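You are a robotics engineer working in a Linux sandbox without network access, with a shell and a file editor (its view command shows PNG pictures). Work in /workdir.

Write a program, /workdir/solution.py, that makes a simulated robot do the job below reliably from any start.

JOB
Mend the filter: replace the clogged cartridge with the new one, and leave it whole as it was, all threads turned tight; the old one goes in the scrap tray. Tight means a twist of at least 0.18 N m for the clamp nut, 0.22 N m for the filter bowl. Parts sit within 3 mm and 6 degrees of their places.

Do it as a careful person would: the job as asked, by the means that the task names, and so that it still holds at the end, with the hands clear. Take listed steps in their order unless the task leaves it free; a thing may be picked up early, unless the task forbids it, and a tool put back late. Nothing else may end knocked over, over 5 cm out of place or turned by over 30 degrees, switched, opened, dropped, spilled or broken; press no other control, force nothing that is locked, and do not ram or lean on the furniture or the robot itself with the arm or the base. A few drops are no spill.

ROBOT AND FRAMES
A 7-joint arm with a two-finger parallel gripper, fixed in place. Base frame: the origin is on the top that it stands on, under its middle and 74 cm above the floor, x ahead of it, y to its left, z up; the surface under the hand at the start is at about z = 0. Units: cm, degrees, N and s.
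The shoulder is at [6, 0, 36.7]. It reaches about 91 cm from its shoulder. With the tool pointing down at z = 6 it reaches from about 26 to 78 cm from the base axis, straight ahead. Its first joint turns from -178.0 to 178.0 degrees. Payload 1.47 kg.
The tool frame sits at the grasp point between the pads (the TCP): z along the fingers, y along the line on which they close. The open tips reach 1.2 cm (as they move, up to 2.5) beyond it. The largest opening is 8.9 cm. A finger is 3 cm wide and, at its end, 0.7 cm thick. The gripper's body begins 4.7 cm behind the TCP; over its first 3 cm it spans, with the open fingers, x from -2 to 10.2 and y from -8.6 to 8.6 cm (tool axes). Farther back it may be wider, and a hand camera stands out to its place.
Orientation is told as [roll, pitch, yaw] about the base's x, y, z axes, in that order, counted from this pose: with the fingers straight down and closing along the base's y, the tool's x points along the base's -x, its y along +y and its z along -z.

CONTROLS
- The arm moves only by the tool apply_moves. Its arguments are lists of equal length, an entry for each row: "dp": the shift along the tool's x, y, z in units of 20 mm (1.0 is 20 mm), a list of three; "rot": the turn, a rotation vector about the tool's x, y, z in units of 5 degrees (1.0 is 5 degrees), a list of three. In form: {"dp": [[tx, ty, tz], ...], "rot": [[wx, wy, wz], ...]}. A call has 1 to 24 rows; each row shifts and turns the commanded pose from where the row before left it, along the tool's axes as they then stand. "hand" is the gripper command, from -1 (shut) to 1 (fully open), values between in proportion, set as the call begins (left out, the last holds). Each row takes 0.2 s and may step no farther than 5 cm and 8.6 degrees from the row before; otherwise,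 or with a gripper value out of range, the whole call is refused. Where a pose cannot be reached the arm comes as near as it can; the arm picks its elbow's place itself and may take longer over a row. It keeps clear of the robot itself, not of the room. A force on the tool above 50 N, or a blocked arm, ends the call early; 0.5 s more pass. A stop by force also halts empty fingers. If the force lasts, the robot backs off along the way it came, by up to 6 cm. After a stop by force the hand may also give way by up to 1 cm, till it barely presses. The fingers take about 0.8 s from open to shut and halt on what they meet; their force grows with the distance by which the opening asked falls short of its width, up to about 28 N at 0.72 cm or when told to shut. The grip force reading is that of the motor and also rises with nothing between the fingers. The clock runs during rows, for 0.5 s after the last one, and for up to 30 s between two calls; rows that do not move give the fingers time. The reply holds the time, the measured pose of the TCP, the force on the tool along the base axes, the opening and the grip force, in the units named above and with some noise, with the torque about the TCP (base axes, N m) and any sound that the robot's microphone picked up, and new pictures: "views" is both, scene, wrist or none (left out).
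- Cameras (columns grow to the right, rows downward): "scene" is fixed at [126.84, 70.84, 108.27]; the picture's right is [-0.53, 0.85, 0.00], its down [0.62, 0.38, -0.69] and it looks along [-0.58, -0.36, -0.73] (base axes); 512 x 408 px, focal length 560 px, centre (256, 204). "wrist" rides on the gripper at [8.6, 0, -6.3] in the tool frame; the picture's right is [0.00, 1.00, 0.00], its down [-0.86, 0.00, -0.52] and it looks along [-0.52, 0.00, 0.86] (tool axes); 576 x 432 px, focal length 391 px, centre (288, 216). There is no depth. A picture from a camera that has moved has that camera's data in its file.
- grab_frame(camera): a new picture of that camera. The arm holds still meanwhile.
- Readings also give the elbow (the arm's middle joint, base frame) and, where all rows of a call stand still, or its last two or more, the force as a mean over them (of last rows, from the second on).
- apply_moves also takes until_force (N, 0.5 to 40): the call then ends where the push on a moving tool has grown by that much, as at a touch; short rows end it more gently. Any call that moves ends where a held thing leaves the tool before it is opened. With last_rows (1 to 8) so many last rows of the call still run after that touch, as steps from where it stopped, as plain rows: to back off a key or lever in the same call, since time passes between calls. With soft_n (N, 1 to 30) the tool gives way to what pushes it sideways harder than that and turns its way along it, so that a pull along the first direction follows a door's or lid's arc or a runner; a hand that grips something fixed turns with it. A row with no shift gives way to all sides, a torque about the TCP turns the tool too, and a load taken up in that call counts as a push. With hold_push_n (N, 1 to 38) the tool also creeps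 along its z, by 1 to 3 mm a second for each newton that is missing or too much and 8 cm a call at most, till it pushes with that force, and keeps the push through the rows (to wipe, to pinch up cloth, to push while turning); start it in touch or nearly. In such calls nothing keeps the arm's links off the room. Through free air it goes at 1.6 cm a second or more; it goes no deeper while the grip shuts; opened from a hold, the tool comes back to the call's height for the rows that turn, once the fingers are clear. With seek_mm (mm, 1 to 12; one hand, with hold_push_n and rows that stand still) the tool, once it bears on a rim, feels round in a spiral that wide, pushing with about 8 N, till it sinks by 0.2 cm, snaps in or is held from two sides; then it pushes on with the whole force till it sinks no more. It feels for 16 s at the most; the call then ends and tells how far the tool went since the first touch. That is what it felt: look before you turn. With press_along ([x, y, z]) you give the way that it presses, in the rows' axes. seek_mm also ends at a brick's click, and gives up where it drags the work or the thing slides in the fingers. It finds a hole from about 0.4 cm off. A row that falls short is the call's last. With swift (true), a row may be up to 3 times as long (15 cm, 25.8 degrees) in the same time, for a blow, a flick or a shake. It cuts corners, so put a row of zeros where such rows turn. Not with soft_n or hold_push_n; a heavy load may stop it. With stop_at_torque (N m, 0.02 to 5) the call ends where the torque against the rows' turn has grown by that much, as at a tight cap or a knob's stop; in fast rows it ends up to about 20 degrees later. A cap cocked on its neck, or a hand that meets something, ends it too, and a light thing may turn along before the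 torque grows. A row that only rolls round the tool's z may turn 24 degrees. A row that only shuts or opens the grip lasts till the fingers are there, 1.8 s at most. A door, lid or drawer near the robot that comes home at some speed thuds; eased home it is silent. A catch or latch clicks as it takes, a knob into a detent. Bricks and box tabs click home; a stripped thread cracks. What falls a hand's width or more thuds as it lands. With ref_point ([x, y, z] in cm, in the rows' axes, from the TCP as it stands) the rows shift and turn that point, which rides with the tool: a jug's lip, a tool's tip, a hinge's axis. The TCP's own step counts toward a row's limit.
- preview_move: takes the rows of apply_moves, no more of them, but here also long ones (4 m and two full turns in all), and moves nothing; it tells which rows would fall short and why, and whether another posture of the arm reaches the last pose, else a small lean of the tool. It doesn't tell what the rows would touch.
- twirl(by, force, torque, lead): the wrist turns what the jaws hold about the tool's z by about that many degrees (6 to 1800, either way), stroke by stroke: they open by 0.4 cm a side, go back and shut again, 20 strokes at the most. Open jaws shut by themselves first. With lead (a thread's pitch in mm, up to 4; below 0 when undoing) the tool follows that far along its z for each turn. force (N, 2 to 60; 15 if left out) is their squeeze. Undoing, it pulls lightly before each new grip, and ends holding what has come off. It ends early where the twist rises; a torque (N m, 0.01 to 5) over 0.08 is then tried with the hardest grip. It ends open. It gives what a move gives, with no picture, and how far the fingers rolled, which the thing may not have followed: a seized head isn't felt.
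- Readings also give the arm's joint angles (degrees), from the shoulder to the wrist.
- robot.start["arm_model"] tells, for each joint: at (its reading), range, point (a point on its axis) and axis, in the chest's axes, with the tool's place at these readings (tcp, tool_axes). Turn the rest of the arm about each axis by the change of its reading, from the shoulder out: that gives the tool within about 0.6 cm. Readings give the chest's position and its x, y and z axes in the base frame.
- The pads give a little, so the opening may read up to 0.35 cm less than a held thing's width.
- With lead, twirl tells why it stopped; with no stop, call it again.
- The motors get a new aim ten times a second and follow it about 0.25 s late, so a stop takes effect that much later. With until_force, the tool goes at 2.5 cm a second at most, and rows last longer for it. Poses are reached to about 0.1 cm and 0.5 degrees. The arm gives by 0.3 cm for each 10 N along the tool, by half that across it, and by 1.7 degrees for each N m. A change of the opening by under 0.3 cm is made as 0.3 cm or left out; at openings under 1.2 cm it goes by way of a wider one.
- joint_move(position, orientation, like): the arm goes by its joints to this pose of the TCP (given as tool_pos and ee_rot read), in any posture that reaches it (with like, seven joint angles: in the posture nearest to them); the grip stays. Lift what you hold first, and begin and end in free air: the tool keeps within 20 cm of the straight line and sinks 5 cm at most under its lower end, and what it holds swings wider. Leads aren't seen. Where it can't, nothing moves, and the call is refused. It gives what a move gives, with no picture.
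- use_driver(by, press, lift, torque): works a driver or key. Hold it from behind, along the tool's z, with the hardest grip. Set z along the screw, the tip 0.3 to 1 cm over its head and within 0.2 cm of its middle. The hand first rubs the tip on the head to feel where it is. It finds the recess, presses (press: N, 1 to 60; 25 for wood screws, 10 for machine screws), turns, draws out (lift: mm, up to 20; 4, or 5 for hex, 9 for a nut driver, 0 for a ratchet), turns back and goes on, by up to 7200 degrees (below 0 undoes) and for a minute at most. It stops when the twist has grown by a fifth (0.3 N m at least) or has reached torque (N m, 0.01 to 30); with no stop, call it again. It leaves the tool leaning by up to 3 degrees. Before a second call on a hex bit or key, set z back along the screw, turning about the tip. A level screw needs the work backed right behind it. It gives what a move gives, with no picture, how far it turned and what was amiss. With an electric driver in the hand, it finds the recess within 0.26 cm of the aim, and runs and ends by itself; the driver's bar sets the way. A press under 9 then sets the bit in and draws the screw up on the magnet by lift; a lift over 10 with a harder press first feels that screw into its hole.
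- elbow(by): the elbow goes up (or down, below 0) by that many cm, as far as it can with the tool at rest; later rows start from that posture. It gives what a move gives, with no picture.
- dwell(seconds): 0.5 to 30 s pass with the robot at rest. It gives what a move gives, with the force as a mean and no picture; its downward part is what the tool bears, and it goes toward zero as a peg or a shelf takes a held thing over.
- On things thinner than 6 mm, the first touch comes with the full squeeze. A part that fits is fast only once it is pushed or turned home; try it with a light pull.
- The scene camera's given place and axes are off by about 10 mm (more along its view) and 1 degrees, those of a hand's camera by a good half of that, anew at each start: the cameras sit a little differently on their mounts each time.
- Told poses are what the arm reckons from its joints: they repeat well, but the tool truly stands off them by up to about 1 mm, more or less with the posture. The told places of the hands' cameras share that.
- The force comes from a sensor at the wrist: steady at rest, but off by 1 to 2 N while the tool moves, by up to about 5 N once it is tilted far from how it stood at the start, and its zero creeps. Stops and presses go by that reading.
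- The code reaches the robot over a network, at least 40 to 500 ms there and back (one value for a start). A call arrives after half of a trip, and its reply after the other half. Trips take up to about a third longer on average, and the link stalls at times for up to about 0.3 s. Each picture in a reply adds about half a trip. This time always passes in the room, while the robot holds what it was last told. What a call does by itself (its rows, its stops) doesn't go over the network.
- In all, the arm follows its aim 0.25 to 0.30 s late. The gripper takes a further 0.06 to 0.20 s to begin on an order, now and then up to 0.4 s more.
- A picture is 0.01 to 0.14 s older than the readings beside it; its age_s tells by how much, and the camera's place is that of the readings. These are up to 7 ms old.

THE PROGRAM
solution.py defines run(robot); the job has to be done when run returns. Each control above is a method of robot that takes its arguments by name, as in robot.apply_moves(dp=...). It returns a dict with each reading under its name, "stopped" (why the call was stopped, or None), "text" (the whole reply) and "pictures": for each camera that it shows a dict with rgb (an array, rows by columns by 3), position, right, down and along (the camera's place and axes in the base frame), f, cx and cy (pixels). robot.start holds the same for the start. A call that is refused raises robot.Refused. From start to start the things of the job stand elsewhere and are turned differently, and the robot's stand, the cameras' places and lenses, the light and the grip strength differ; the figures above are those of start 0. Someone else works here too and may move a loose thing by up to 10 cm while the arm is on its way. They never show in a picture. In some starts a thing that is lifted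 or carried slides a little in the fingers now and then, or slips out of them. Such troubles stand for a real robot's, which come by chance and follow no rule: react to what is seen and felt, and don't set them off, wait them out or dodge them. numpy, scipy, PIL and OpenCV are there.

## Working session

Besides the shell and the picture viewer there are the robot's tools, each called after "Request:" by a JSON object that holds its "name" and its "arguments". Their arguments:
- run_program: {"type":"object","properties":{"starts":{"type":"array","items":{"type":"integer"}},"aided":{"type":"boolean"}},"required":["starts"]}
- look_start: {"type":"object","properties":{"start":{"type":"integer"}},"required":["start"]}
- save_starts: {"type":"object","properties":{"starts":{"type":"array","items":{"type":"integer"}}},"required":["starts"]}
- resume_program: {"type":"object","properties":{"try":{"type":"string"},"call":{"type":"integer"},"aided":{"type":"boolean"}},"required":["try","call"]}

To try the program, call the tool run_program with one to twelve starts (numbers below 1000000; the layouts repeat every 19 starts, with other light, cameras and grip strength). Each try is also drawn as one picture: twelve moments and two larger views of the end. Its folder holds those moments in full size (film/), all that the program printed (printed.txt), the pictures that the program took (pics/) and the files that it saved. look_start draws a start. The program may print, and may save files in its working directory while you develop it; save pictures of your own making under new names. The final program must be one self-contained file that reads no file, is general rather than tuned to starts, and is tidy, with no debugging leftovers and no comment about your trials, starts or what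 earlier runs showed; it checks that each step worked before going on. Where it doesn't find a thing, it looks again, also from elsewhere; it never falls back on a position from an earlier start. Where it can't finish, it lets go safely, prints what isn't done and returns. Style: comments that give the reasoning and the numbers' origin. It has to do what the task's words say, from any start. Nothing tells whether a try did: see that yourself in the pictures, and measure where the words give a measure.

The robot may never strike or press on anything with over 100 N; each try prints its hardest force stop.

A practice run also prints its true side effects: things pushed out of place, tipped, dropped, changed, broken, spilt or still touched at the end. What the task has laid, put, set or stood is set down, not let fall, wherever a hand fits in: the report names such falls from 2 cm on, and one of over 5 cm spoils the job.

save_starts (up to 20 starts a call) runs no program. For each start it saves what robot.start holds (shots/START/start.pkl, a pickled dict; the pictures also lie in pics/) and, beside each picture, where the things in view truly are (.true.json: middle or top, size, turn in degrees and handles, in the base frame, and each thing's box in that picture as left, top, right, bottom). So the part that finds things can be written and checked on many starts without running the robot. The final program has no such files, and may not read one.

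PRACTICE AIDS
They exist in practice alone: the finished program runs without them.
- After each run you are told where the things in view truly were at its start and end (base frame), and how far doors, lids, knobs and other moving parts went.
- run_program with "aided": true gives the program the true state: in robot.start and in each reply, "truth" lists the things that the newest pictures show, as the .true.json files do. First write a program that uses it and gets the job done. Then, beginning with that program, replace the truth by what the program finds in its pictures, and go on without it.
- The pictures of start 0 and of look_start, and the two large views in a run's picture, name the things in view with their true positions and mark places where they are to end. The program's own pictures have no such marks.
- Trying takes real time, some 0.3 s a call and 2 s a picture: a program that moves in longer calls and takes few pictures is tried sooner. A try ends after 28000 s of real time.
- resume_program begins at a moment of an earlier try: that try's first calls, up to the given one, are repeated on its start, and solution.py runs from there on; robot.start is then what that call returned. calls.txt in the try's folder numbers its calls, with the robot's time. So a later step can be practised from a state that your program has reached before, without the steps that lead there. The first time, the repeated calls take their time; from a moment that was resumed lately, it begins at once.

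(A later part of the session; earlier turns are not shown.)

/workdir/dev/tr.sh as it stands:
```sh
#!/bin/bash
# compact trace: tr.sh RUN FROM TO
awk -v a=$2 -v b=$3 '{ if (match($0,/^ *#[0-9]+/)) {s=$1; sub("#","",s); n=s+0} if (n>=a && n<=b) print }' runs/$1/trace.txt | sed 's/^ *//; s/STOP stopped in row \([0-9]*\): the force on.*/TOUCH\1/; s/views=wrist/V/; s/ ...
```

Request:
{"name": "run_program", "arguments": {"starts": [0,1,2,3,4,5,6,8,9,11,14,15], "aided": true}}

```text
start 0: the program ran to its end; ended at 1057 s after 314 calls; force stops 0; side effects: none; picture: runs/019_start0/film.png
truly, at the start (base frame, cm): new cartridge middle [73.0, 33.3, 1.2], turned 83.0 degrees; filter bowl middle [55.0, 29.5, 8.4], turned 180.0 degrees; scrap top [21.7, 28.1, 0.4], turned -176.0 degrees; scrap tray middle [21.7, 28.1, 1.1], turned -176.0 degrees
truly, at the end (base frame, cm): filter bowl middle [55.0, 29.5, 8.4], turned -69.0 degrees; clogged cartridge middle [21.8, 28.2, 1.6], turned 134.0 degrees; scrap top [21.7, 28.1, 0.4], turned -176.0 degrees; leaflet middle [63.1, -1.5, 13.3], turned 162.0 degrees; scrap tray middle [21.7, 28.1, 1.1], turned -176.0 degrees

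start 1: the program ran to its end; ended at 335 s after 57 calls; force stops 0; side effects: none; picture: runs/019_start1/film.png
truly, at the start (base frame, cm): new cartridge middle [41.7, -69.3, 1.2], turned 47.0 degrees; filter bowl middle [29.5, -45.0, 8.4], turned 90.0 degrees; scrap top [36.6, -11.2, 0.4], turned 98.0 degrees; scrap tray middle [36.6, -11.2, 1.1], turned 98.0 degrees
truly, at the end (base frame, cm): new cartridge middle [25.5, -60.0, 1.2], turned 37.0 degrees; filter bowl middle [29.5, -45.0, 9.0], turned -73.0 degrees; scrap top [36.6, -11.2, 0.4], turned 98.0 degrees; leaflet middle [3.3, -44.2, 13.3], turned 77.0 degrees; scrap tray middle [36.6, -11.2, 1.1], turned 98.0 degrees
Not done: the filter bowl does not come off

start 2: the program ran to its end; ended at 1078 s after 289 calls; force stops 0; side effects: none; picture: runs/019_start2/film.png
truly, at the start (base frame, cm): new cartridge middle [-0.4, -23.7, 1.2], turned -162.0 degrees; filter bowl middle [35.0, -29.5, 8.4], turned 0.0 degrees; scrap top [70.5, -26.3, 0.4], turned -1.0 degrees; leaflet middle [47.2, 3.0, 13.3], turned -16.0 degrees
truly, at the end (base frame, cm): filter bowl middle [35.0, -29.5, 8.4], turned -84.0 degrees; clogged cartridge middle [70.0, -26.1, 1.6], turned 23.0 degrees; leaflet middle [47.2, 3.0, 13.3], turned -16.0 degrees

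start 3: the program ran to its end; ended at 997 s after 283 calls; force stops 0; side effects: none; picture: runs/019_start3/film.png
truly, at the start (base frame, cm): new cartridge middle [69.2, 22.5, 1.2], turned 72.0 degrees; filter bowl middle [55.0, 29.5, 8.4], turned 180.0 degrees; scrap top [22.5, 18.6, 0.4], turned -147.0 degrees; leaflet middle [63.8, 3.1, 13.3], turned -173.0 degrees
truly, at the end (base frame, cm): filter bowl middle [55.0, 29.5, 8.4], turned -46.0 degrees; clogged cartridge middle [22.6, 18.5, 1.6], turned -163.0 degrees; scrap top [22.5, 18.6, 0.4], turned -147.0 degrees; leaflet middle [63.8, 3.1, 13.3], turned -173.0 degrees

start 4: the program ran to its end; ended at 1040 s after 274 calls; force stops 0; side effects: none; picture: runs/019_start4/film.png
truly, at the start (base frame, cm): new cartridge middle [59.3, 33.5, 1.2], turned 149.0 degrees; filter bowl middle [50.0, 29.5, 8.4], turned 180.0 degrees; scrap top [27.7, 27.8, 0.4], turned 146.0 degrees; scrap tray middle [27.7, 27.8, 1.1], turned 146.0 degrees
truly, at the end (base frame, cm): filter bowl middle [50.0, 29.5, 8.4], turned -71.0 degrees; clogged cartridge middle [27.8, 27.7, 1.6], turned -162.0 degrees; scrap top [27.7, 27.8, 0.4], turned 146.0 degrees; leaflet middle [62.9, 4.4, 13.3], turned -160.0 degrees; scrap tray middle [27.7, 27.8, 1.1], turned 146.0 degrees

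start 5: the program ran to its end; ended at 255 s after 37 calls; force stops 0; side effects: none; picture: runs/019_start5/film.png
truly, at the start (base frame, cm): new cartridge middle [50.3, 32.9, 1.2], turned -139.0 degrees; filter bowl middle [50.0, 19.5, 8.4], turned 180.0 degrees; scrap top [31.6, 22.1, 0.4], turned 149.0 degrees; scrap tray middle [31.6, 22.1, 1.1], turned 149.0 degrees
truly, at the end (base frame, cm): new cartridge middle [50.3, 32.9, 1.2], turned -139.0 degrees; filter bowl middle [50.0, 19.5, 9.0], turned 40.0 degrees; scrap top [31.6, 22.1, 0.4], turned 149.0 degrees; leaflet middle [50.1, -1.8, 13.3], turned 166.0 degrees; scrap tray middle [31.6, 22.1, 1.1], turned 149.0 degrees
Not done: the filter bowl does not come off

start 6: the program ran to its end; ended at 239 s after 35 calls; force stops 0; side effects: none; picture: runs/019_start6/film.png
truly, at the start (base frame, cm): new cartridge middle [65.1, -15.3, 1.2], turned 66.0 degrees; filter bowl middle [52.7, -10.9, 8.4], turned 135.0 degrees; scrap top [29.5, 14.6, 0.4], turned 138.0 degrees; leaflet middle [41.2, -40.2, 13.3], turned 122.0 degrees
truly, at the end (base frame, cm): new cartridge middle [65.1, -15.3, 1.2], turned 66.0 degrees; filter bowl middle [52.7, -10.9, 8.9], turned 95.0 degrees; scrap top [29.5, 14.6, 0.4], turned 138.0 degrees; leaflet middle [41.2, -40.2, 13.3], turned 122.0 degrees; scrap tray middle [29.5, 14.6, 1.1], turned 138.0 degrees
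Not done: the filter bowl does not come off

start 8: the program ran to its end; ended at 1056 s after 286 calls; force stops 0; side effects: none; picture: runs/019_start8/film.png
truly, at the start (base frame, cm): new cartridge middle [64.4, 34.3, 1.2], turned -83.0 degrees; filter bowl middle [55.0, 24.5, 8.4], turned 180.0 degrees; scrap top [20.8, 25.5, 0.4], turned 149.0 degrees; scrap tray middle [20.8, 25.5, 1.1], turned 149.0 degrees
truly, at the end (base frame, cm): filter bowl middle [55.0, 24.5, 8.4], turned -28.0 degrees; clogged cartridge middle [20.8, 25.4, 1.6], turned 143.0 degrees; scrap top [20.8, 25.5, 0.4], turned 149.0 degrees; leaflet middle [57.6, -6.2, 13.3], turned 177.0 degrees

start 9: the program ran to its end; ended at 990 s after 285 calls; force stops 0; side effects: none; picture: runs/019_start9/film.png
truly, at the start (base frame, cm): new cartridge middle [53.7, 44.1, 1.2], turned 158.0 degrees; filter bowl middle [50.0, 29.5, 8.4], turned 180.0 degrees; scrap top [28.0, 17.5, 0.4], turned -164.0 degrees; scrap tray middle [28.0, 17.5, 1.1], turned -164.0 degrees; leaflet middle [56.6, -4.7, 13.3], turned 172.0 degrees
truly, at the end (base frame, cm): filter bowl middle [50.0, 29.5, 8.4], turned -52.0 degrees; clogged cartridge middle [28.0, 17.4, 1.6], turned -176.0 degrees; scrap top [28.0, 17.5, 0.4], turned -164.0 degrees; scrap tray middle [28.0, 17.5, 1.1], turned -164.0 degrees; leaflet middle [56.6, -4.7, 13.3], turned 172.0 degrees

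start 11: the program ran to its end; ended at 999 s after 288 calls; force stops 0; side effects: none; picture: runs/019_start11/film.png
truly, at the start (base frame, cm): new cartridge middle [52.0, 5.3, 1.2], turned -48.0 degrees; filter bowl middle [55.0, -9.5, 8.4], turned 0.0 degrees; scrap top [73.3, -1.5, 0.4], turned 0.0 degrees
truly, at the end (base frame, cm): new cartridge middle [55.0, -9.4, 5.5], turned -22.0 degrees; carbon cartridge middle [55.0, -9.4, 7.8], turned 76.0 degrees; mineral cartridge middle [55.1, -9.4, 10.1], turned 1.0 degrees; clamp nut middle [55.0, -9.5, 12.0], turned -72.0 degrees; filter bowl middle [-3.9, 39.6, 2.9], turned -46.0 degrees; clogged cartridge middle [73.5, -1.4, 1.6], turned 10.0 degrees; scrap top [73.3, -1.5, 0.4], turned 0.0 degrees
Not done: the filter bowl was not found

start 14: the program ran to its end; ended at 729 s after 255 calls; force stops 0; side effects: none; picture: runs/019_start14/film.png
truly, at the start (base frame, cm): new cartridge middle [24.0, 33.7, 1.2], turned 99.0 degrees; filter bowl middle [14.5, 40.0, 8.4], turned 90.0 degrees; scrap top [24.3, 68.5, 0.4], turned 61.0 degrees; leaflet middle [-13.1, 52.4, 13.3], turned 87.0 degrees
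truly, at the end (base frame, cm): new cartridge middle [14.5, 40.0, 5.6], turned -141.0 degrees; carbon cartridge middle [4.5, 29.0, 1.2], turned 15.0 degrees; mineral cartridge middle [24.0, 23.4, 1.2], turned 67.0 degrees; clamp nut middle [25.5, 51.0, 0.7], turned -98.0 degrees; filter bowl middle [10.1, 55.0, 5.0], turned 98.0 degrees; clogged cartridge middle [23.8, 66.6, 1.6], turned 103.0 degrees; scrap top [24.3, 68.5, 0.4], turned 61.0 degrees; leaflet middle [-13.1, 52.4, 13.3], turned 87.0 degrees; scrap tray middle [24.3, 68.5, 1.1], turned 61.0 degrees
Trying again: the arm did not get to where it was sent
Trying again: the arm did not get to where it was sent
Trying again: the arm did not get to where it was sent
Trying again: the arm did not get to where it was sent
Trying again: the arm did not get to where it was sent
Trying again: the arm did not get to where it was sent
Not done: the carbon cartridge could not be put in its place

start 15: the program ran to its end; ended at 1053 s after 287 calls; force stops 0; side effects: none; picture: runs/019_start15/film.png
truly, at the start (base frame, cm): new cartridge middle [11.0, -57.1, 1.2], turned 119.0 degrees; filter bowl middle [19.5, -50.0, 8.4], turned 90.0 degrees; scrap top [15.4, -17.5, 0.4], turned 115.0 degrees; scrap tray middle [15.4, -17.5, 1.1], turned 115.0 degrees
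truly, at the end (base frame, cm): filter bowl middle [19.5, -50.0, 8.4], turned -177.0 degrees; clogged cartridge middle [16.4, -19.3, 1.6], turned 118.0 degrees; scrap top [15.4, -17.5, 0.4], turned 115.0 degrees; leaflet middle [-7.9, -39.8, 13.3], turned 81.0 degrees; scrap tray middle [15.4, -17.5, 1.1], turned 115.0 degrees
```

```bash
cd /workdir; for s in 1 5 6; do grep twirl runs/019_start$s/trace.txt | cut -c1-200 | sed 's/^ *//; s/by=.*lead=[^ ]*//'; echo; done; dev/tr.sh 019_start11 246 275; echo; grep -B3 -m2 '!!' runs/019_start14/trace.txt | cut -c1-170
```

```text
#53 twirl  t157 p[29.53 -44.97 11.66] r[-0.80 0.40] J7 -175 w7.20 g0 F[-0.10 0.20 0.10]  fingers rolled: -911.0
#54 twirl  t226 p[29.53 -45.01 12.06] r[0.60 -0.50] J7 -35 w7.20 g0 F[-0.10 0.10 0.00]  fingers rolled: -442.0
#55 twirl  t238 p[29.46 -44.99 12.10] r[-0.20 -0.50] J7 -54 w7.20 g0 F[0.00 -0.10 0.00] STOP it turns too hard, or the strokes slip, at about 1.05 N m fingers rolled: -22
#56 twirl  t314 p[29.23 -44.55 12.83] r[0.00 0.50] J7 -174 w7.24 g0 F[-0.10 0.10 0.00]  fingers rolled: -861.0
#57 twirl  t335 p[29.11 -44.53 12.86] r[0.00 -0.20] J7 -16 w7.13 g0 F[-0.10 0.10 0.00] STOP it turns too hard, or the strokes slip, at about 1.10 N m fingers rolled: -5.0

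#33 twirl  t127 p[50.06 19.58 11.80] r[-0.70 0.30] J7 -174 w7.24 g0 F[0.10 0.20 -0.10]  fingers rolled: -921.0
#34 twirl  t194 p[50.01 19.63 12.14] r[-0.70 -0.60] J7 -81 w7.20 g0 F[0.00 0.00 0.00]  fingers rolled: -442.0
#35 twirl  t250 p[54.44 17.52 13.33] r[-1.50 -1.30] J7 -75 w8.87 g0 F[-0.70 -2.80 -2.50] STOP the force on the tool changed by as much as was asked; the commanded p finge
#36 twirl  t252 p[54.41 17.00 13.72] r[-1.60 -1.70] J7 -76 w0.00 g22 F[-0.20 0.40 -0.40] STOP the jaws are shut, and hold nothing fingers rolled: 0.0
#37 twirl  t255 p[54.41 17.00 13.72] r[-1.60 -1.70] J7 -76 w0.00 g22 F[-0.30 0.30 -0.10] STOP the jaws are shut, and hold nothing fingers rolled: 0.0

#31 twirl  t127 p[52.63 -10.96 11.55] r[-0.10 -0.60] J7 -175 w7.15 g0 F[0.40 -0.20 -0.50]  fingers rolled: -921.0
#32 twirl  t166 p[52.46 -11.45 11.90] r[1.00 0.10] J7 -82 w7.20 g0 F[0.00 0.20 -0.50] STOP it turns too hard, or the strokes slip, at about 1.10 N m fingers rolled: -209.
#33 twirl  t179 p[52.74 -11.91 11.99] r[0.30 -0.30] J7 -98 w7.20 g0 F[0.00 -0.20 -0.40] STOP it turns too hard, or the strokes slip, at about 1.10 N m fingers rolled: -19
#34 twirl  t192 p[53.33 -12.16 12.12] r[0.20 -0.70] J7 -122 w7.25 g0 F[0.20 -0.30 -0.50] STOP it turns too hard, or the strokes slip, at about 1.20 N m fingers rolled: -2
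#35 twirl  t239 p[57.09 -12.95 12.36] r[-0.20 -0.10] J7 -14 w0.00 g21 F[0.20 0.00 -0.20] STOP the grip shut on nothing fingers rolled: -61.0

#246 1 V t730 p[55.02 -9.32 17.56] r[0.10 -0.20] J7 -127 w2.68 g28 F[-0.20 0.10 -1.10]  
T clamp c[55.10 -9.30 15.70] tilt 1 z[14.90 16.40] inhand [-0.02 0.08 1.16]
T filter c[-3.90 39.60 2.90] tilt 90 z[-1.00 6.80] inhand [73.42 -21.89 9.42]
=find_in_hand(H(nut [-0.01 0.00 1.19] 0.0)) [H(nut [-0.01 0.00 1.19] -1.8) 0.74]
#247 2  t731 p[54.96 -9.37 15.99] r[0.00 0.00] J7 -127 w2.68 g28 F[-0.20 -0.30 -0.70]  
#248 1  t732 p[54.94 -9.37 16.09] r[0.00 0.00] J7 -127 w2.68 g28 F[-0.20 0.00 -0.70]  
#249 1  t734 p[55.05 -9.40 15.97] r[0.00 0.00] J7 -127 w2.68 g28 F[0.00 0.10 -0.70]  
#250 2 uf=5 t735 p[55.05 -9.39 15.38] r[0.00 0.00] J7 -126 w2.68 g28 F[-0.50 -0.30 -0.80]  
#251 11 uf=5 t738 p[54.97 -9.43 14.63] r[0.00 0.10] J7 -126 w2.68 g28 F[-0.30 -0.70 -0.80] TOUCH8
#252 5 uf=5 t739 p[54.97 -9.43 14.63] r[0.00 0.10] J7 -126 w2.68 g28 F[-0.10 -0.50 -0.80] TOUCH4
#253 20 hold_push_n=5 t744 p[54.97 -9.47 14.54] r[0.00 0.10] J7 122 w2.68 g28 F[-2.20 0.40 3.20]  
#254 9 uf=9 t746 p[54.97 -9.47 14.54] r[0.00 0.00] J7 122 w2.68 g28 F[0.00 0.00 -1.70] TOUCH8
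#255 1  t747 p[54.97 -9.47 14.54] r[0.00 0.00] J7 122 w2.68 g28 F[0.90 -0.30 -3.80]  
#256 twirl by=1800 force=35 torque=0.32 lead=1.25 t811 p[55.06 -9.48 14.29] r[0.00 0.00] J7 175 w4.12 g0 F[-0.50 0.00 -1.00]  fingers rolled: 960.0
#257 twirl by=1800 force=35 torque=0.32 lead=1.25 t874 p[55.02 -9.40 13.99] r[0.00 0.10] J7 174 w4.12 g0 F[-0.20 0.20 -0.70]  fingers rolled: 900.0
#258 twirl by=1800 force=35 torque=0.32 lead=1.25 t898 p[54.95 -9.43 13.99] r[0.20 0.10] J7 10 w4.12 g0 F[-0.50 0.10 -0.70] STOP the twist at the wrist rose to the torque aske
#259 twirl by=1800 force=35 torque=0.32 lead=1.25 t911 p[54.95 -9.44 13.99] r[0.10 0.20] J7 11 w4.12 g0 F[-0.30 0.00 -0.60] STOP the twist at the wrist rose to the torque aske
#260 twirl by=1800 force=35 torque=0.32 lead=1.25 t923 p[54.92 -9.42 13.97] r[0.10 0.40] J7 13 w4.12 g0 F[-0.10 0.00 -0.40] STOP the twist at the wrist rose to the torque aske
#261 3 hand=0.27 t925 p[54.92 -9.43 13.96] r[0.10 0.40] J7 13 w5.64 g0 F[-0.10 0.00 -0.30]  
#262 3  t926 p[54.93 -9.38 18.04] r[0.10 0.50] J7 14 w5.64 g0 F[0.00 0.20 -0.80]  
#263 1 V t927 p[54.92 -9.40 18.00] r[0.10 0.40] J7 14 w5.64 g0 F[-0.20 0.10 -1.00]  
T filter c[-3.90 39.60 2.90] tilt 90 z[-1.00 6.80] inhand [-75.17 -14.88 9.60]
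=find_on_rod(nut) [55.13 -9.54 12.86]
>pick  bowl
#264 3 hand=0.96 t930 p[54.92 -9.40 18.00] r[0.10 0.40] J7 14 w8.72 g0 F[-0.20 0.20 -1.10]  
#265 6  t932 p[39.32 -8.57 24.88] r[-0.10 -0.20] J7 34 w8.72 g0 F[-0.80 -0.10 -0.70]  
#266 1 V t933 p[39.40 -8.61 24.88] r[-0.10 -0.30] J7 34 w8.72 g0 F[-0.30 -0.20 -0.70]  
T filter c[-3.90 39.60 2.90] tilt 90 z[-1.00 6.80] inhand [-64.55 -4.46 17.38]
=find_upright(bowl) None
>search  bowl
#267 7  t935 p[54.90 -9.38 37.08] r[0.20 0.00] J7 -1 w8.72 g0 F[-0.50 -0.10 -0.90]  
#268 1 V t936 p[54.86 -9.38 37.07] r[0.20 0.10] J7 -0 w8.72 g0 F[-0.60 0.00 -1.10]  
T filter c[-3.90 39.60 2.90] tilt 90 z[-1.00 6.80] inhand [-67.08 -36.97 28.97]
=find_upright(bowl) None
#269 18  t941 p[55.04 -9.45 37.08] r[0.00 0.00] J7 119 w8.72 g0 F[-0.60 0.20 -0.70]  
#270 1 V t942 p[55.09 -9.46 37.07] r[0.00 0.00] J7 119 w8.72 g0 F[-0.40 0.10 -0.80]  
T filter c[-3.90 39.60 2.90] tilt 90 z[-1.00 6.80] inhand [1.54 76.71 29.22]
=find_upright(bowl) None
#271 24  t948 p[55.07 -9.48 37.06] r[0.00 0.00] J7 -45 w8.72 g0 F[-0.50 0.10 -0.40]  
#272 11  t952 p[55.07 -9.45 37.03] r[0.10 0.00] J7 -121 w8.72 g0 F[-0.40 0.10 -0.70]  
#273 1 V t953 p[55.07 -9.46 37.03] r[0.10 0.00] J7 -121 w8.72 g0 F[-0.40 0.10 -0.80]  
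T filter c[-3.90 39.60 2.90] tilt 90 z[-1.00 6.80] inhand [65.72 -39.61 29.11]
=find_upright(bowl) [54.95 -9.09 9.90]
#274 14  t957 p[54.31 12.18 37.11] r[0.20 0.00] J7 0 w8.72 g0 F[-0.70 -0.20 -0.80]  
#275 1 V t958 p[54.32 12.14 37.09] r[0.20 0.00] J7 -0 w8.72 g0 F[-0.60 -0.20 -0.90]  
T filter c[-3.90 39.60 2.90] tilt 90 z[-1.00 6.80] inhand [-49.49 -41.26 29.10]
=find_upright(bowl) None

    #183 1  t607 p[4.58 29.03 5.49] r[-0.10 -0.30] J7 132 w7.04 g0 F[0.20 -0.60 0.40]  
    #184 3 until_force=5 t608 p[4.54 29.06 5.43] r[-0.20 -0.20] J7 133 w7.04 g0 F[0.20 -0.70 0.30]  
    #185 2  t610 p[4.54 29.05 5.43] r[-0.20 -0.20] J7 133 w7.04 g0 F[0.10 -0.60 0.40]  
    !! close_in Mishap('the arm did not get to where it was sent')
  !! pick Mishap('the arm did not get to where it was sent')
```

```bash
cd /workdir && n=$(grep -n -m1 'T filter.*tilt 90' runs/019_start11/trace.txt | cut -d: -f1); sed -n "$((n-42)),$((n+1))p" runs/019_start11/trace.txt | sed 's/^ *//' | grep -v 'T \(carb\|min\|clog\)' | cut -c1-190; python - <<'E'
import pickle
L=pickle.load(open('/workdir/runs/019_start14/log.pkl','rb'))
for o in L:
    if o['n'] in (182,183,184): print(o['text'][-330:].replace('\n',' | '))
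L=pickle.load(open('/workdir/runs/019_start6/log.pkl','rb'))
for o in L:
    if o['n'] in (32,): print(o['text'].replace('\n',' | '))
E
for s in 0 2 3 4 8 9 11 14 15; do grep 'twirl by=-1800 force=30 lead=-2' runs/019_start$s/trace.txt | sed 's/^ *//; s/by=.*lead=[^ ]*//; s/STOP it has come off its thread and is still held/OFF/' | tr '\n' ' ' | cut -c1-260; echo; done
```

```text
#174 4  t610 p[29.12 -19.56 7.37] r[0.00 -0.20] J7 18 w7.12 g0 F[-0.40 0.10 -1.20]  
#175 1 views=wrist t611 p[29.08 -19.54 7.34] r[-0.10 -0.10] J7 18 w7.12 g0 F[-0.50 0.20 -1.20]  
=find_upright(carbon) [29.03 -19.60 2.30]
#176 1  t612 p[29.01 -19.61 7.32] r[-0.10 -0.10] J7 18 w7.12 g0 F[-0.40 0.10 -1.50]  
#177 1 views=wrist t613 p[29.01 -19.61 7.32] r[-0.10 -0.10] J7 18 w7.12 g0 F[-0.30 0.20 -1.40]  
=find_upright(carbon) [29.01 -19.59 2.30]
#178 1  t615 p[29.05 -19.66 5.49] r[-0.10 -0.10] J7 12 w7.12 g0 F[-0.50 -0.40 -0.80]  
#179 3 until_force=5 t616 p[29.03 -19.63 5.06] r[0.00 -0.10] J7 12 w7.12 g0 F[-0.70 0.30 -1.00] STOP stopped in row 2: the force on the tool changed by as much as was aske 
#180 16 until_force=5 t618 p[28.96 -19.65 4.44] r[-0.30 0.00] J7 10 w7.12 g0 F[-0.40 0.20 -0.90] STOP stopped in row 7: the force on the tool changed by as much as was aske 
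#181 12 until_force=5 t620 p[29.01 -19.62 4.43] r[0.40 0.00] J7 11 w7.12 g0 F[-0.60 0.10 -0.50] STOP stopped in row 3: the force on the tool changed by as much as was aske 
#182 2  t621 p[29.00 -19.52 7.25] r[0.20 0.40] J7 17 w7.12 g0 F[-0.50 0.00 -1.70]  
#183 4  t623 p[29.01 -19.73 17.34] r[-0.10 -0.10] J7 39 w7.12 g0 F[-0.50 -0.20 -1.00]  
#184 1 views=wrist t624 p[29.05 -19.71 17.31] r[0.10 -0.20] J7 39 w7.12 g0 F[-0.60 0.00 -1.10]  
=find_upright(carbon) [29.05 -19.57 2.30]
>close_in  carbon
#185 5  t626 p[29.04 -19.56 7.34] r[-0.10 -0.20] J7 14 w7.12 g0 F[-0.20 0.00 -0.80]  
#186 1 views=wrist t627 p[29.05 -19.53 7.35] r[-0.10 -0.10] J7 14 w7.12 g0 F[-0.30 0.10 -0.80]  
=find_upright(carbon) [29.01 -19.60 2.30]
#187 1  t628 p[29.02 -19.64 7.36] r[-0.10 -0.20] J7 14 w7.12 g0 F[-0.30 -0.10 -0.50]  
#188 1 views=wrist t630 p[29.02 -19.63 7.36] r[-0.10 -0.10] J7 14 w7.12 g0 F[-0.20 0.00 -0.50]  
=find_upright(carbon) [29.03 -19.60 2.30]
#189 1  t631 p[29.04 -19.65 5.48] r[-0.10 -0.20] J7 7 w7.12 g0 F[-0.60 -0.10 -0.60]  
#190 3 until_force=5 t632 p[28.99 -19.55 4.39] r[0.20 0.20] J7 5 w7.12 g0 F[-0.40 -0.10 -1.30] STOP stopped in row 2: the force on the tool changed by as much as was aske 
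#191 11 until_force=5 t634 p[29.05 -19.60 3.81] r[0.20 0.20] J7 4 w7.12 g0 F[-0.50 0.20 -1.30] STOP stopped in row 6: the force on the tool changed by as much as was aske 
#192 8 until_force=5 t637 p[29.06 -19.61 2.78] r[-0.10 -0.10] J7 2 w7.12 g0 F[-0.50 -0.30 -1.00]  
#193 1  t638 p[29.05 -19.60 2.79] r[-0.10 -0.20] J7 2 w7.12 g0 F[-0.40 -0.20 -1.00]  
#194 1 views=wrist t639 p[29.05 -19.60 2.79] r[-0.10 -0.20] J7 2 w7.12 g0 F[-0.40 -0.20 -1.10]  
>shut_on  carbon [29.03 -19.60 2.30]
#195 3 hand=-1.00 t642 p[29.05 -19.60 2.78] r[-0.10 -0.20] J7 2 w4.20 g28 F[-0.40 -0.20 -0.90]  
#196 3  t643 p[29.01 -19.61 5.79] r[-0.10 -0.20] J7 8 w4.20 g28 F[-0.10 -0.20 -1.60]  
>slide_on  9.00
>line_up  13.45
#197 13  t646 p[54.95 -9.29 17.62] r[0.00 0.10] J7 -3 w4.20 g27 F[-0.20 0.10 -1.10]  
#198 1 views=wrist t648 p[54.92 -9.30 17.65] r[0.00 0.20] J7 -3 w4.20 g27 F[-0.40 0.10 -1.20]  
T new c[55.00 -9.40 5.60] tilt 0 z[4.40 6.70] inhand [0.06 0.08 10.90]
T filter c[14.50 21.10 2.90] tilt 90 z[-1.20 7.00] inhand [-45.47 -22.21 9.64]
=find_in_hand(H(carbon [-0.01 0.00 0.48] 0.0)) [H(carbon [-0.00 0.00 0.48] 0.2) 0.63]
.21, -0.57, 0.28] | wrist_torque: [0.08, -0.06, 0.0] | gripper_width: 7.04 | grasp_force: 0.1 | joint angles: [41.3, 13.3, 40.4, 161.1, -45.4, 12.3, 122.8] | elbow: [11.71, 9.6, 64.3] | joints allow a turn about the tool's z of: [110.0, -320.0] | chest position: [0.0, 0.02, 36.7] | chest axes: [[1.0, 0.0, 0.0], [0.0, 1.0, 0.0], [0.0, 0.0, 1.0]]
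[0.2, -0.6, 0.4] | wrist_torque: [0.09, 0.0, -0.01] | gripper_width: 7.04 | grasp_force: 0.2 | joint angles: [49.9, 18.0, 29.1, 158.8, -57.9, 9.9, 132.4] | elbow: [12.69, 11.9, 63.19] | joints allow a turn about the tool's z of: [120.0, -320.0] | chest position: [0.0, 0.02, 36.7] | chest axes: [[1.0, 0.0, 0.0], [0.0, 1.0, 0.0], [0.0, 0.0, 1.0]]
, 9.9, 132.9] | elbow: [12.71, 11.99, 63.1] | out of reach, approached as far as the arm can: row 1 (row 1: the arm would meet the robot's body; short by 0.8 cm and 0.0 degrees) | joints allow a turn about the tool's z of: [120.0, -320.0] | chest position: [0.0, 0.02, 36.7] | chest axes: [[1.0, 0.0, 0.0], [0.0, 1.0, 0.0], [0.0, 0.0, 1.0]]
time: 166.3 | tool_pos: [52.46, -11.45, 11.9] | ee_rot: [1.0, 0.1, -102.8] | contact_force: [0.0, 0.2, -0.5] | mean force: [0.3, -1.49, -1.41] | wrist_torque: [-0.03, 0.0, 0.0] | gripper_width: 7.2 | grasp_force: 0.0 | joint angles: [-31.9, 22.8, 17.5, 127.4, -13.1, 30.4, -81.7] | elbow: [20.41, -7.11, 61.8] | chest position: [0.0, -0.02, 36.69] | chest axes: [[1.0, 0.0, 0.0], [0.0, 1.0, 0.0], [0.0, 0.0, 1.0]] | fingers rolled: -209.0 | strokes: 4 | stopped: it turns too hard, or the strokes slip, at about 1.10 N m
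#56 twirl  t165 p[54.99 29.56 11.60] r[0.00 -0.60] J7 -166 w7.16 g0 F[0.00 0.10 -0.30]  fingers rolled: -911.0 #57 twirl  t206 p[54.98 29.44 12.31] r[0.10 -0.70] J7 -175 w5.74 g28 F[-0.20 0.40 -0.80] OFF fingers rolled: -361.0 

#30 twirl  t128 p[35.14 -29.40 11.71] r[-0.40 0.00] J7 -176 w7.20 g0 F[0.20 0.00 0.20]  fingers rolled: -921.0 #31 twirl  t212 p[35.03 -29.38 12.46] r[0.20 -0.70] J7 -5 w7.20 g0 F[0.10 -0.20 0.60] STOP it turns too hard, or the strokes slip, at about 1.10 N m 

#30 twirl  t130 p[54.87 29.47 11.84] r[0.20 0.20] J7 -167 w7.17 g0 F[-0.30 -0.10 -0.10]  fingers rolled: -911.0 #31 twirl  t163 p[54.88 29.57 12.55] r[-0.10 0.00] J7 -166 w5.71 g27 F[-0.40 0.00 -0.60] OFF fingers rolled: -360.0 

#29 twirl  t136 p[50.02 29.51 11.47] r[0.10 -0.10] J7 -165 w7.13 g0 F[-0.10 0.00 -0.50]  fingers rolled: -911.0 #30 twirl  t177 p[49.92 29.35 12.17] r[-0.30 -0.20] J7 -175 w5.78 g28 F[-0.20 0.10 -1.40] OFF fingers rolled: -361.0 

#33 twirl  t133 p[54.99 24.47 11.78] r[0.00 0.10] J7 -166 w7.21 g0 F[-0.10 0.10 0.00]  fingers rolled: -911.0 #34 twirl  t164 p[54.97 24.45 12.42] r[-0.50 0.20] J7 -166 w5.80 g28 F[-0.10 0.00 -0.70] OFF fingers rolled: -360.0 

#32 twirl  t131 p[50.00 29.47 11.60] r[-0.20 0.10] J7 -165 w7.12 g0 F[0.30 0.00 -0.40]  fingers rolled: -911.0 #33 twirl  t163 p[50.03 29.38 12.30] r[0.30 -0.30] J7 -164 w5.68 g28 F[0.20 -0.10 -1.30] OFF fingers rolled: -360.0 

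#33 twirl  t139 p[54.96 -9.42 11.67] r[-0.80 -0.20] J7 -175 w7.16 g0 F[0.10 0.20 -0.40]  fingers rolled: -921.0 #34 twirl  t195 p[54.87 -9.29 12.54] r[-0.90 -0.20] J7 -175 w5.72 g27 F[0.30 0.10 -1.30] OFF fingers rolled: -531.0 

#32 twirl  t137 p[14.48 39.98 11.50] r[-0.20 0.00] J7 -167 w7.15 g0 F[-0.20 -0.20 0.20]  fingers rolled: -921.0 #33 twirl  t169 p[14.50 39.99 12.12] r[-0.20 -0.30] J7 -166 w5.73 g28 F[-0.20 -0.30 -0.80] OFF fingers rolled: -360.0 

#33 twirl  t131 p[19.50 -50.01 11.72] r[-0.30 -0.30] J7 -175 w7.12 g0 F[-0.40 0.30 -0.10]  fingers rolled: -911.0 #34 twirl  t197 p[19.56 -49.99 11.97] r[0.40 -0.40] J7 -85 w7.16 g0 F[-0.30 0.00 0.30]  fingers rolled: -442.0 #35 twirl  t250 p[19.51 -49.98 12.8
```

View /workdir/runs/019_start11/film.png

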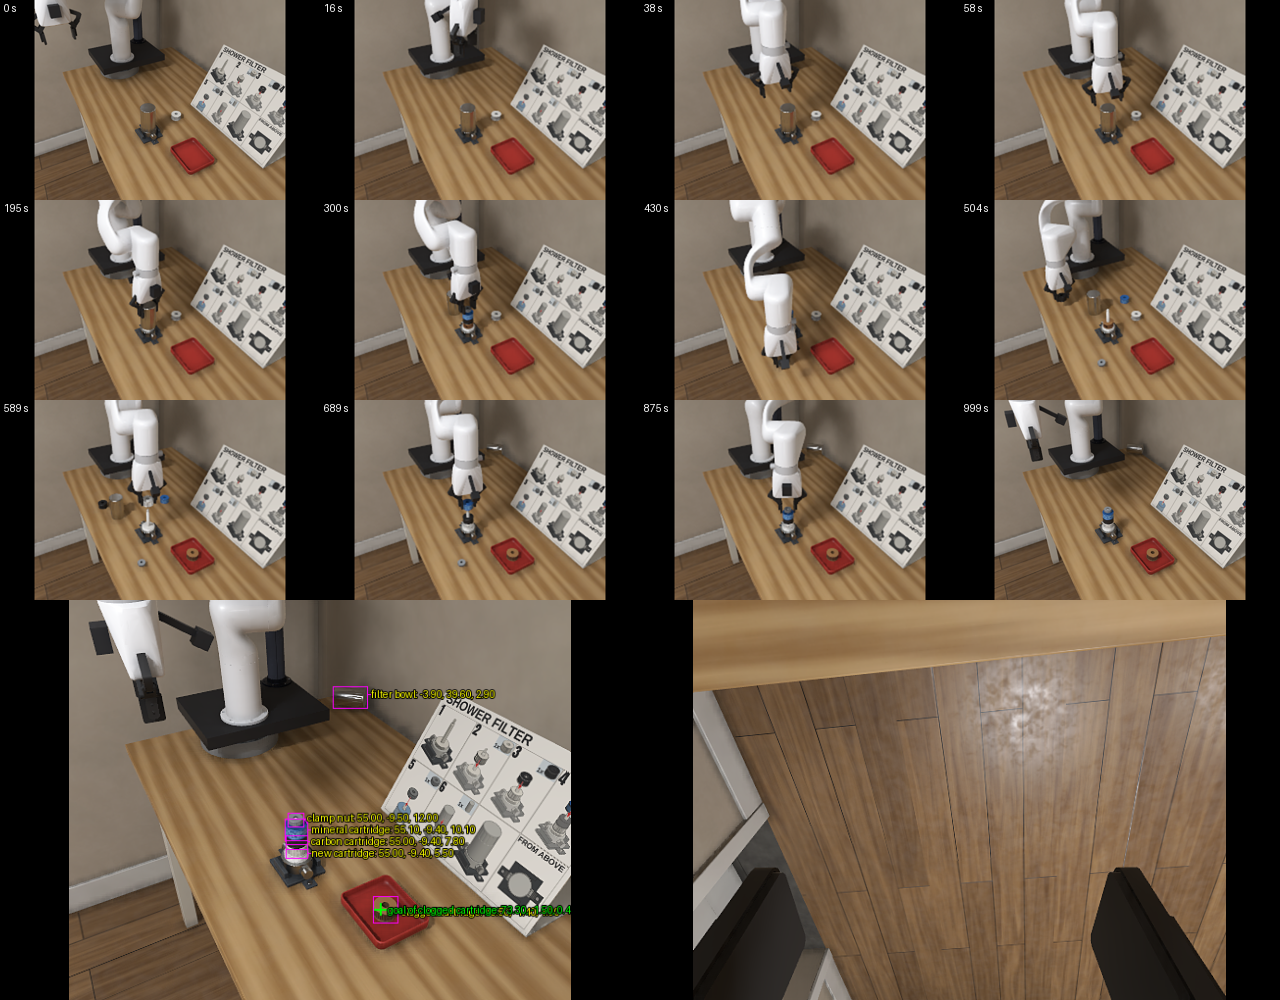

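```bash
cd /workdir && wc -l src/*.py dev/wrap.py && cat src/a_head.py src/e_arm.py
```

```text
   82 src/a_head.py
  221 src/b_view.py
   57 src/c_cal.py
  139 src/d_find.py
  162 src/e_arm.py
  157 src/f_room.py
  475 src/g_job.py
   69 dev/wrap.py
 1362 total
"""Mend the shower filter: swap the clogged cartridge for the new one.

The filter is a stack of cartridges on an upright rod, held by a clamp nut and covered by a
screw-on bowl. The robot takes it apart from the top, parks the sound parts on bare table, lays
the clogged cartridge in the scrap tray and builds the stack up again on the new one.

Units: cm, degrees and N, in the base frame unless said otherwise; the table top is z = 0.
"""
from dataclasses import dataclass

import cv2
import numpy as np
from scipy import ndimage
from scipy.optimize import least_squares
from scipy.spatial.transform import Rotation

UP = np.array([0.0, 0.0, 1.0])
ARM_AXIS = np.array([6.0, 0.0])         # the arm's first joint turns about this upright line


@dataclass(frozen=True)
class Part:
    """A round part of the filter, by its measured size."""
    name: str
    colour: str
    radius: float
    height: float
    hole: float = 0.0       # radius of the bore
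    fillet: float = 0.0     # radius of the rounded top edge
    grip: float = 0.45      # height of the TCP over the top; the fingers reach 2.3 cm below it
    lead: float = 0.0       # pitch of its thread in mm
    turns: float = 0.0      # turns from the thread's start to tight
    torque: float = 0.0     # twist asked for when tightening, N m


BOWL = Part("filter bowl", "steel", 2.9, 9.9, fillet=0.4, grip=-2.3, lead=2.0, turns=3.0, torque=0.4)
NUT = Part("clamp nut", "grey", 1.38, 1.4, hole=0.4, grip=1.2, lead=1.25, turns=6.4, torque=0.32)
MINERAL = Part("mineral cartridge", "blue", 2.1, 2.3, hole=0.65)
CARBON = Part("carbon cartridge", "black", 2.1, 2.3, hole=0.65)
CLOGGED = Part("clogged cartridge", "brown", 2.1, 2.3, hole=0.65)
NEW = Part("new cartridge", "white", 2.1, 2.3, hole=0.65)
TRAY = Part("scrap tray", "red", 8.5, 2.2)

# Heights on the filter: the tops of the seated bowl and nut, the rod's end and the stack's seat.
BOWL_TOP, NUT_TOP, ROD_TOP, SEAT = 13.3, 12.7, 12.45, 4.4
LOWEST_OVER_ROD = 8.1       # the palm meets the rod's end with the TCP at 7.8
TRAY_FLOOR = 0.4


def unit(v):
    return v / np.linalg.norm(v, axis=-1, keepdims=True)


def turn(vector):
    """The matrix of a rotation vector in degrees."""
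    return Rotation.from_rotvec(vector, degrees=True).as_matrix()


def direction(radians):
    return np.array([np.cos(radians), np.sin(radians)])


def ring(radius, z=0.0, n=24):
    a = np.arange(n) * 2 * np.pi / n
    return np.column_stack([radius * np.cos(a), radius * np.sin(a), np.full(n, z)])


def grid(centre, half, step):
    """A square of points (x, y) round a centre, rows along y."""
    g = np.arange(-half, half + step / 2, step)
    return np.stack(np.meshgrid(g + centre[0], g + centre[1]), axis=-1)


def at_height(xy, z):
    xy = np.asarray(xy, float)[..., :2]
    return np.concatenate([xy, np.full(xy.shape[:-1] + (1,), float(z))], axis=-1)


def tool_axes(rpy):
    """The tool's axes as columns; at zero angles its x points along -x and its z down."""
    return Rotation.from_euler("xyz", rpy, degrees=True).as_matrix() @ np.diag([-1.0, 1.0, -1.0])


# ---------------------------------------------------------------------------------------------
# Moving the arm
# ---------------------------------------------------------------------------------------------

class Mishap(Exception):
    """A step went wrong in a way that a fresh look and another try may mend."""


class CannotFinish(Exception):
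    """The job has to be left as it is."""


def bearing(point):
    return np.degrees(np.arctan2(point[1] - ARM_AXIS[1], point[0] - ARM_AXIS[0]))


def distance_out(point):
    return np.linalg.norm(np.asarray(point)[..., :2] - ARM_AXIS, axis=-1)


@dataclass(frozen=True)
class Pose:
    """A pose of the tool. At twist 0 the camera is on the side away from the arm, and the twist
    is close to the last joint's angle. Pitch swings the fingers towards the camera's side."""
    position: np.ndarray
    twist: float = 0.0
    pitch: float = 0.0

    @property
    def axes(self):
        return tool_axes([0, 0, bearing(self.position) - 180 - self.twist]) @ turn([0, self.pitch, 0])

    def raised(self, by):
        return Pose(self.position + by * UP, self.twist, self.pitch)

    def at(self, z):
        return self.raised(z - self.position[2])

    def overreach(self):
        """How far outward the pose lies beyond reach. The wrist's centre is 24.7 cm behind the
        TCP and 7.6 cm off the tool's axis; upper arm and forearm span 64.9 cm from the shoulder,
        of which 63.6 are used so that the elbow never locks."""
        back = -24.7 * self.axes[:, 2]
        outward = at_height(direction(np.radians(bearing(self.position))), 0)
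        wrist = self.position + back - 7.6 * unit(outward - back * (outward @ back) / 24.7 ** 2)
        return distance_out(wrist) - np.sqrt(max(63.6 ** 2 - (wrist[2] - 36.7) ** 2, 0.0))

    def within_reach(self):
        outward = at_height(direction(np.radians(bearing(self.position))), 0)
        return Pose(self.position - max(self.overreach(), 0.0) * outward, self.twist, self.pitch)


@dataclass(frozen=True)
class Hold:
    """How a part sits in the fingers: the middle of its top in the tool's axes, and the pitch
    of the tool at which it is upright."""
    part: Part
    top: np.ndarray
    lean: float

    @property
    def axis(self):
        return turn([0, -self.lean, 0]) @ -UP

    def pose_for(self, top, twist):
        """The tool's pose that stands the part upright with its top at a point."""
        pose = Pose(top, twist, self.lean)
        for _ in range(2):
            pose = Pose(top - pose.axes @ self.top, twist, self.lean)
        return pose


class Arm:
    """The robot's controls in terms of poses. Every move starts from the measured pose."""

    def __init__(self, robot):
        self.robot, self.reply, self.hold = robot, robot.start, None

    @property
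    def position(self):
        return np.array(self.reply["tool_pos"], float)

    @property
    def opening(self):
        return self.reply["gripper_width"]

    @property
    def pose(self):
        axes = tool_axes(self.reply["ee_rot"])
        twist = bearing(self.position) - 180 - np.degrees(np.arctan2(-axes[0, 1], axes[1, 1]))
        twist += 360 * round((self.reply["joint angles"][6] - twist) / 360)
        return Pose(self.position, twist, np.degrees(np.arctan2(axes[2, 0], -axes[2, 2])))

    def call(self, control, **arguments):
        """Use a control; gives why it stopped ('' if it ran to its end)."""
        self.reply = getattr(self.robot, control)(**arguments)
        if self.hold and self.opening < 2 * self.hold.part.radius - 0.6:
            part, self.hold = self.hold.part, None
            raise Mishap(f"the {part.name} slipped out of the fingers")
        return self.reply["stopped"] or ""

    def rest(self, rows=1, **options):
        return self.call("apply_moves", dp=[[0, 0, 0]] * rows, rot=[[0, 0, 0]] * rows, **options)

    def open_to(self, opening):
        self.hold = None
        self.rest(3, hand=float(np.clip(opening / 4.45 - 1, -1, 1)))    # 8.9 cm from -1 to 1

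    def follow(self, poses, **options):
        """One row for each pose. True if nothing stopped the arm."""
        position, axes = self.position, tool_axes(self.reply["ee_rot"])
        shifts, turns = [], []
        for pose in poses:
            shifts.append((axes.T @ (pose.position - position) / 2).tolist())
            turns.append((Rotation.from_matrix(axes.T @ pose.axes).as_rotvec(degrees=True) / 5).tolist())
            position, axes = pose.position, pose.axes
        for k in range(0, len(shifts), 24):
            if self.call("apply_moves", dp=shifts[k:k + 24], rot=turns[k:k + 24], **options):
                return False
        return True

    def line(self, goal, step=2.5, **options):
        """Go straight to a pose, `step` cm and at most 7 degrees a row."""
        start = self.pose
        shift = goal.position - start.position
        swing = abs(goal.twist - start.twist) + abs(goal.pitch - start.pitch)
        swing += abs(bearing(goal.position) - bearing(start.position))
        count = int(np.ceil(max(np.linalg.norm(shift) / step, swing / 7, 1)))
        return self.follow([Pose(start.position + t * shift, start.twist + t * (goal.twist - start.twist),
                                 start.pitch + t * (goal.pitch - start.pitch))
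                            for t in np.arange(1, count + 1) / count], **options)

    def check_arrival(self, goal):
        if np.linalg.norm(goal.position - self.position) > 0.8:
            raise Mishap("the arm did not get to where it was sent")

    def move(self, goal, step=2.5):
        """A straight move through free air."""
        self.line(goal, step)
        self.check_arrival(goal)

    def settle(self, goal):
        """Move, then take out what is left: a move ends up to 1 mm and 0.5 degrees off."""
        for _ in range(3):
            self.move(goal, 1.5)
            lean = np.degrees(np.linalg.norm(tool_axes(self.reply["ee_rot"])[:, 2] - goal.axes[:, 2]))
            if np.linalg.norm(goal.position - self.position) < 0.06 and lean < 0.35:
                return

    def feel_down(self, goal, step=0.5):
        """Go down to a pose, or till something bears the tool (then True). The force reading
        wavers by 2 N on the way, so a stop counts only if a second one comes at the same height."""
        for _ in range(6):
            before = self.position[2]
            if self.line(goal, step, until_force=5):
                return False
            if before - self.position[2] < 0.12:
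                break
            step = min(step, 0.15)
        return True
```

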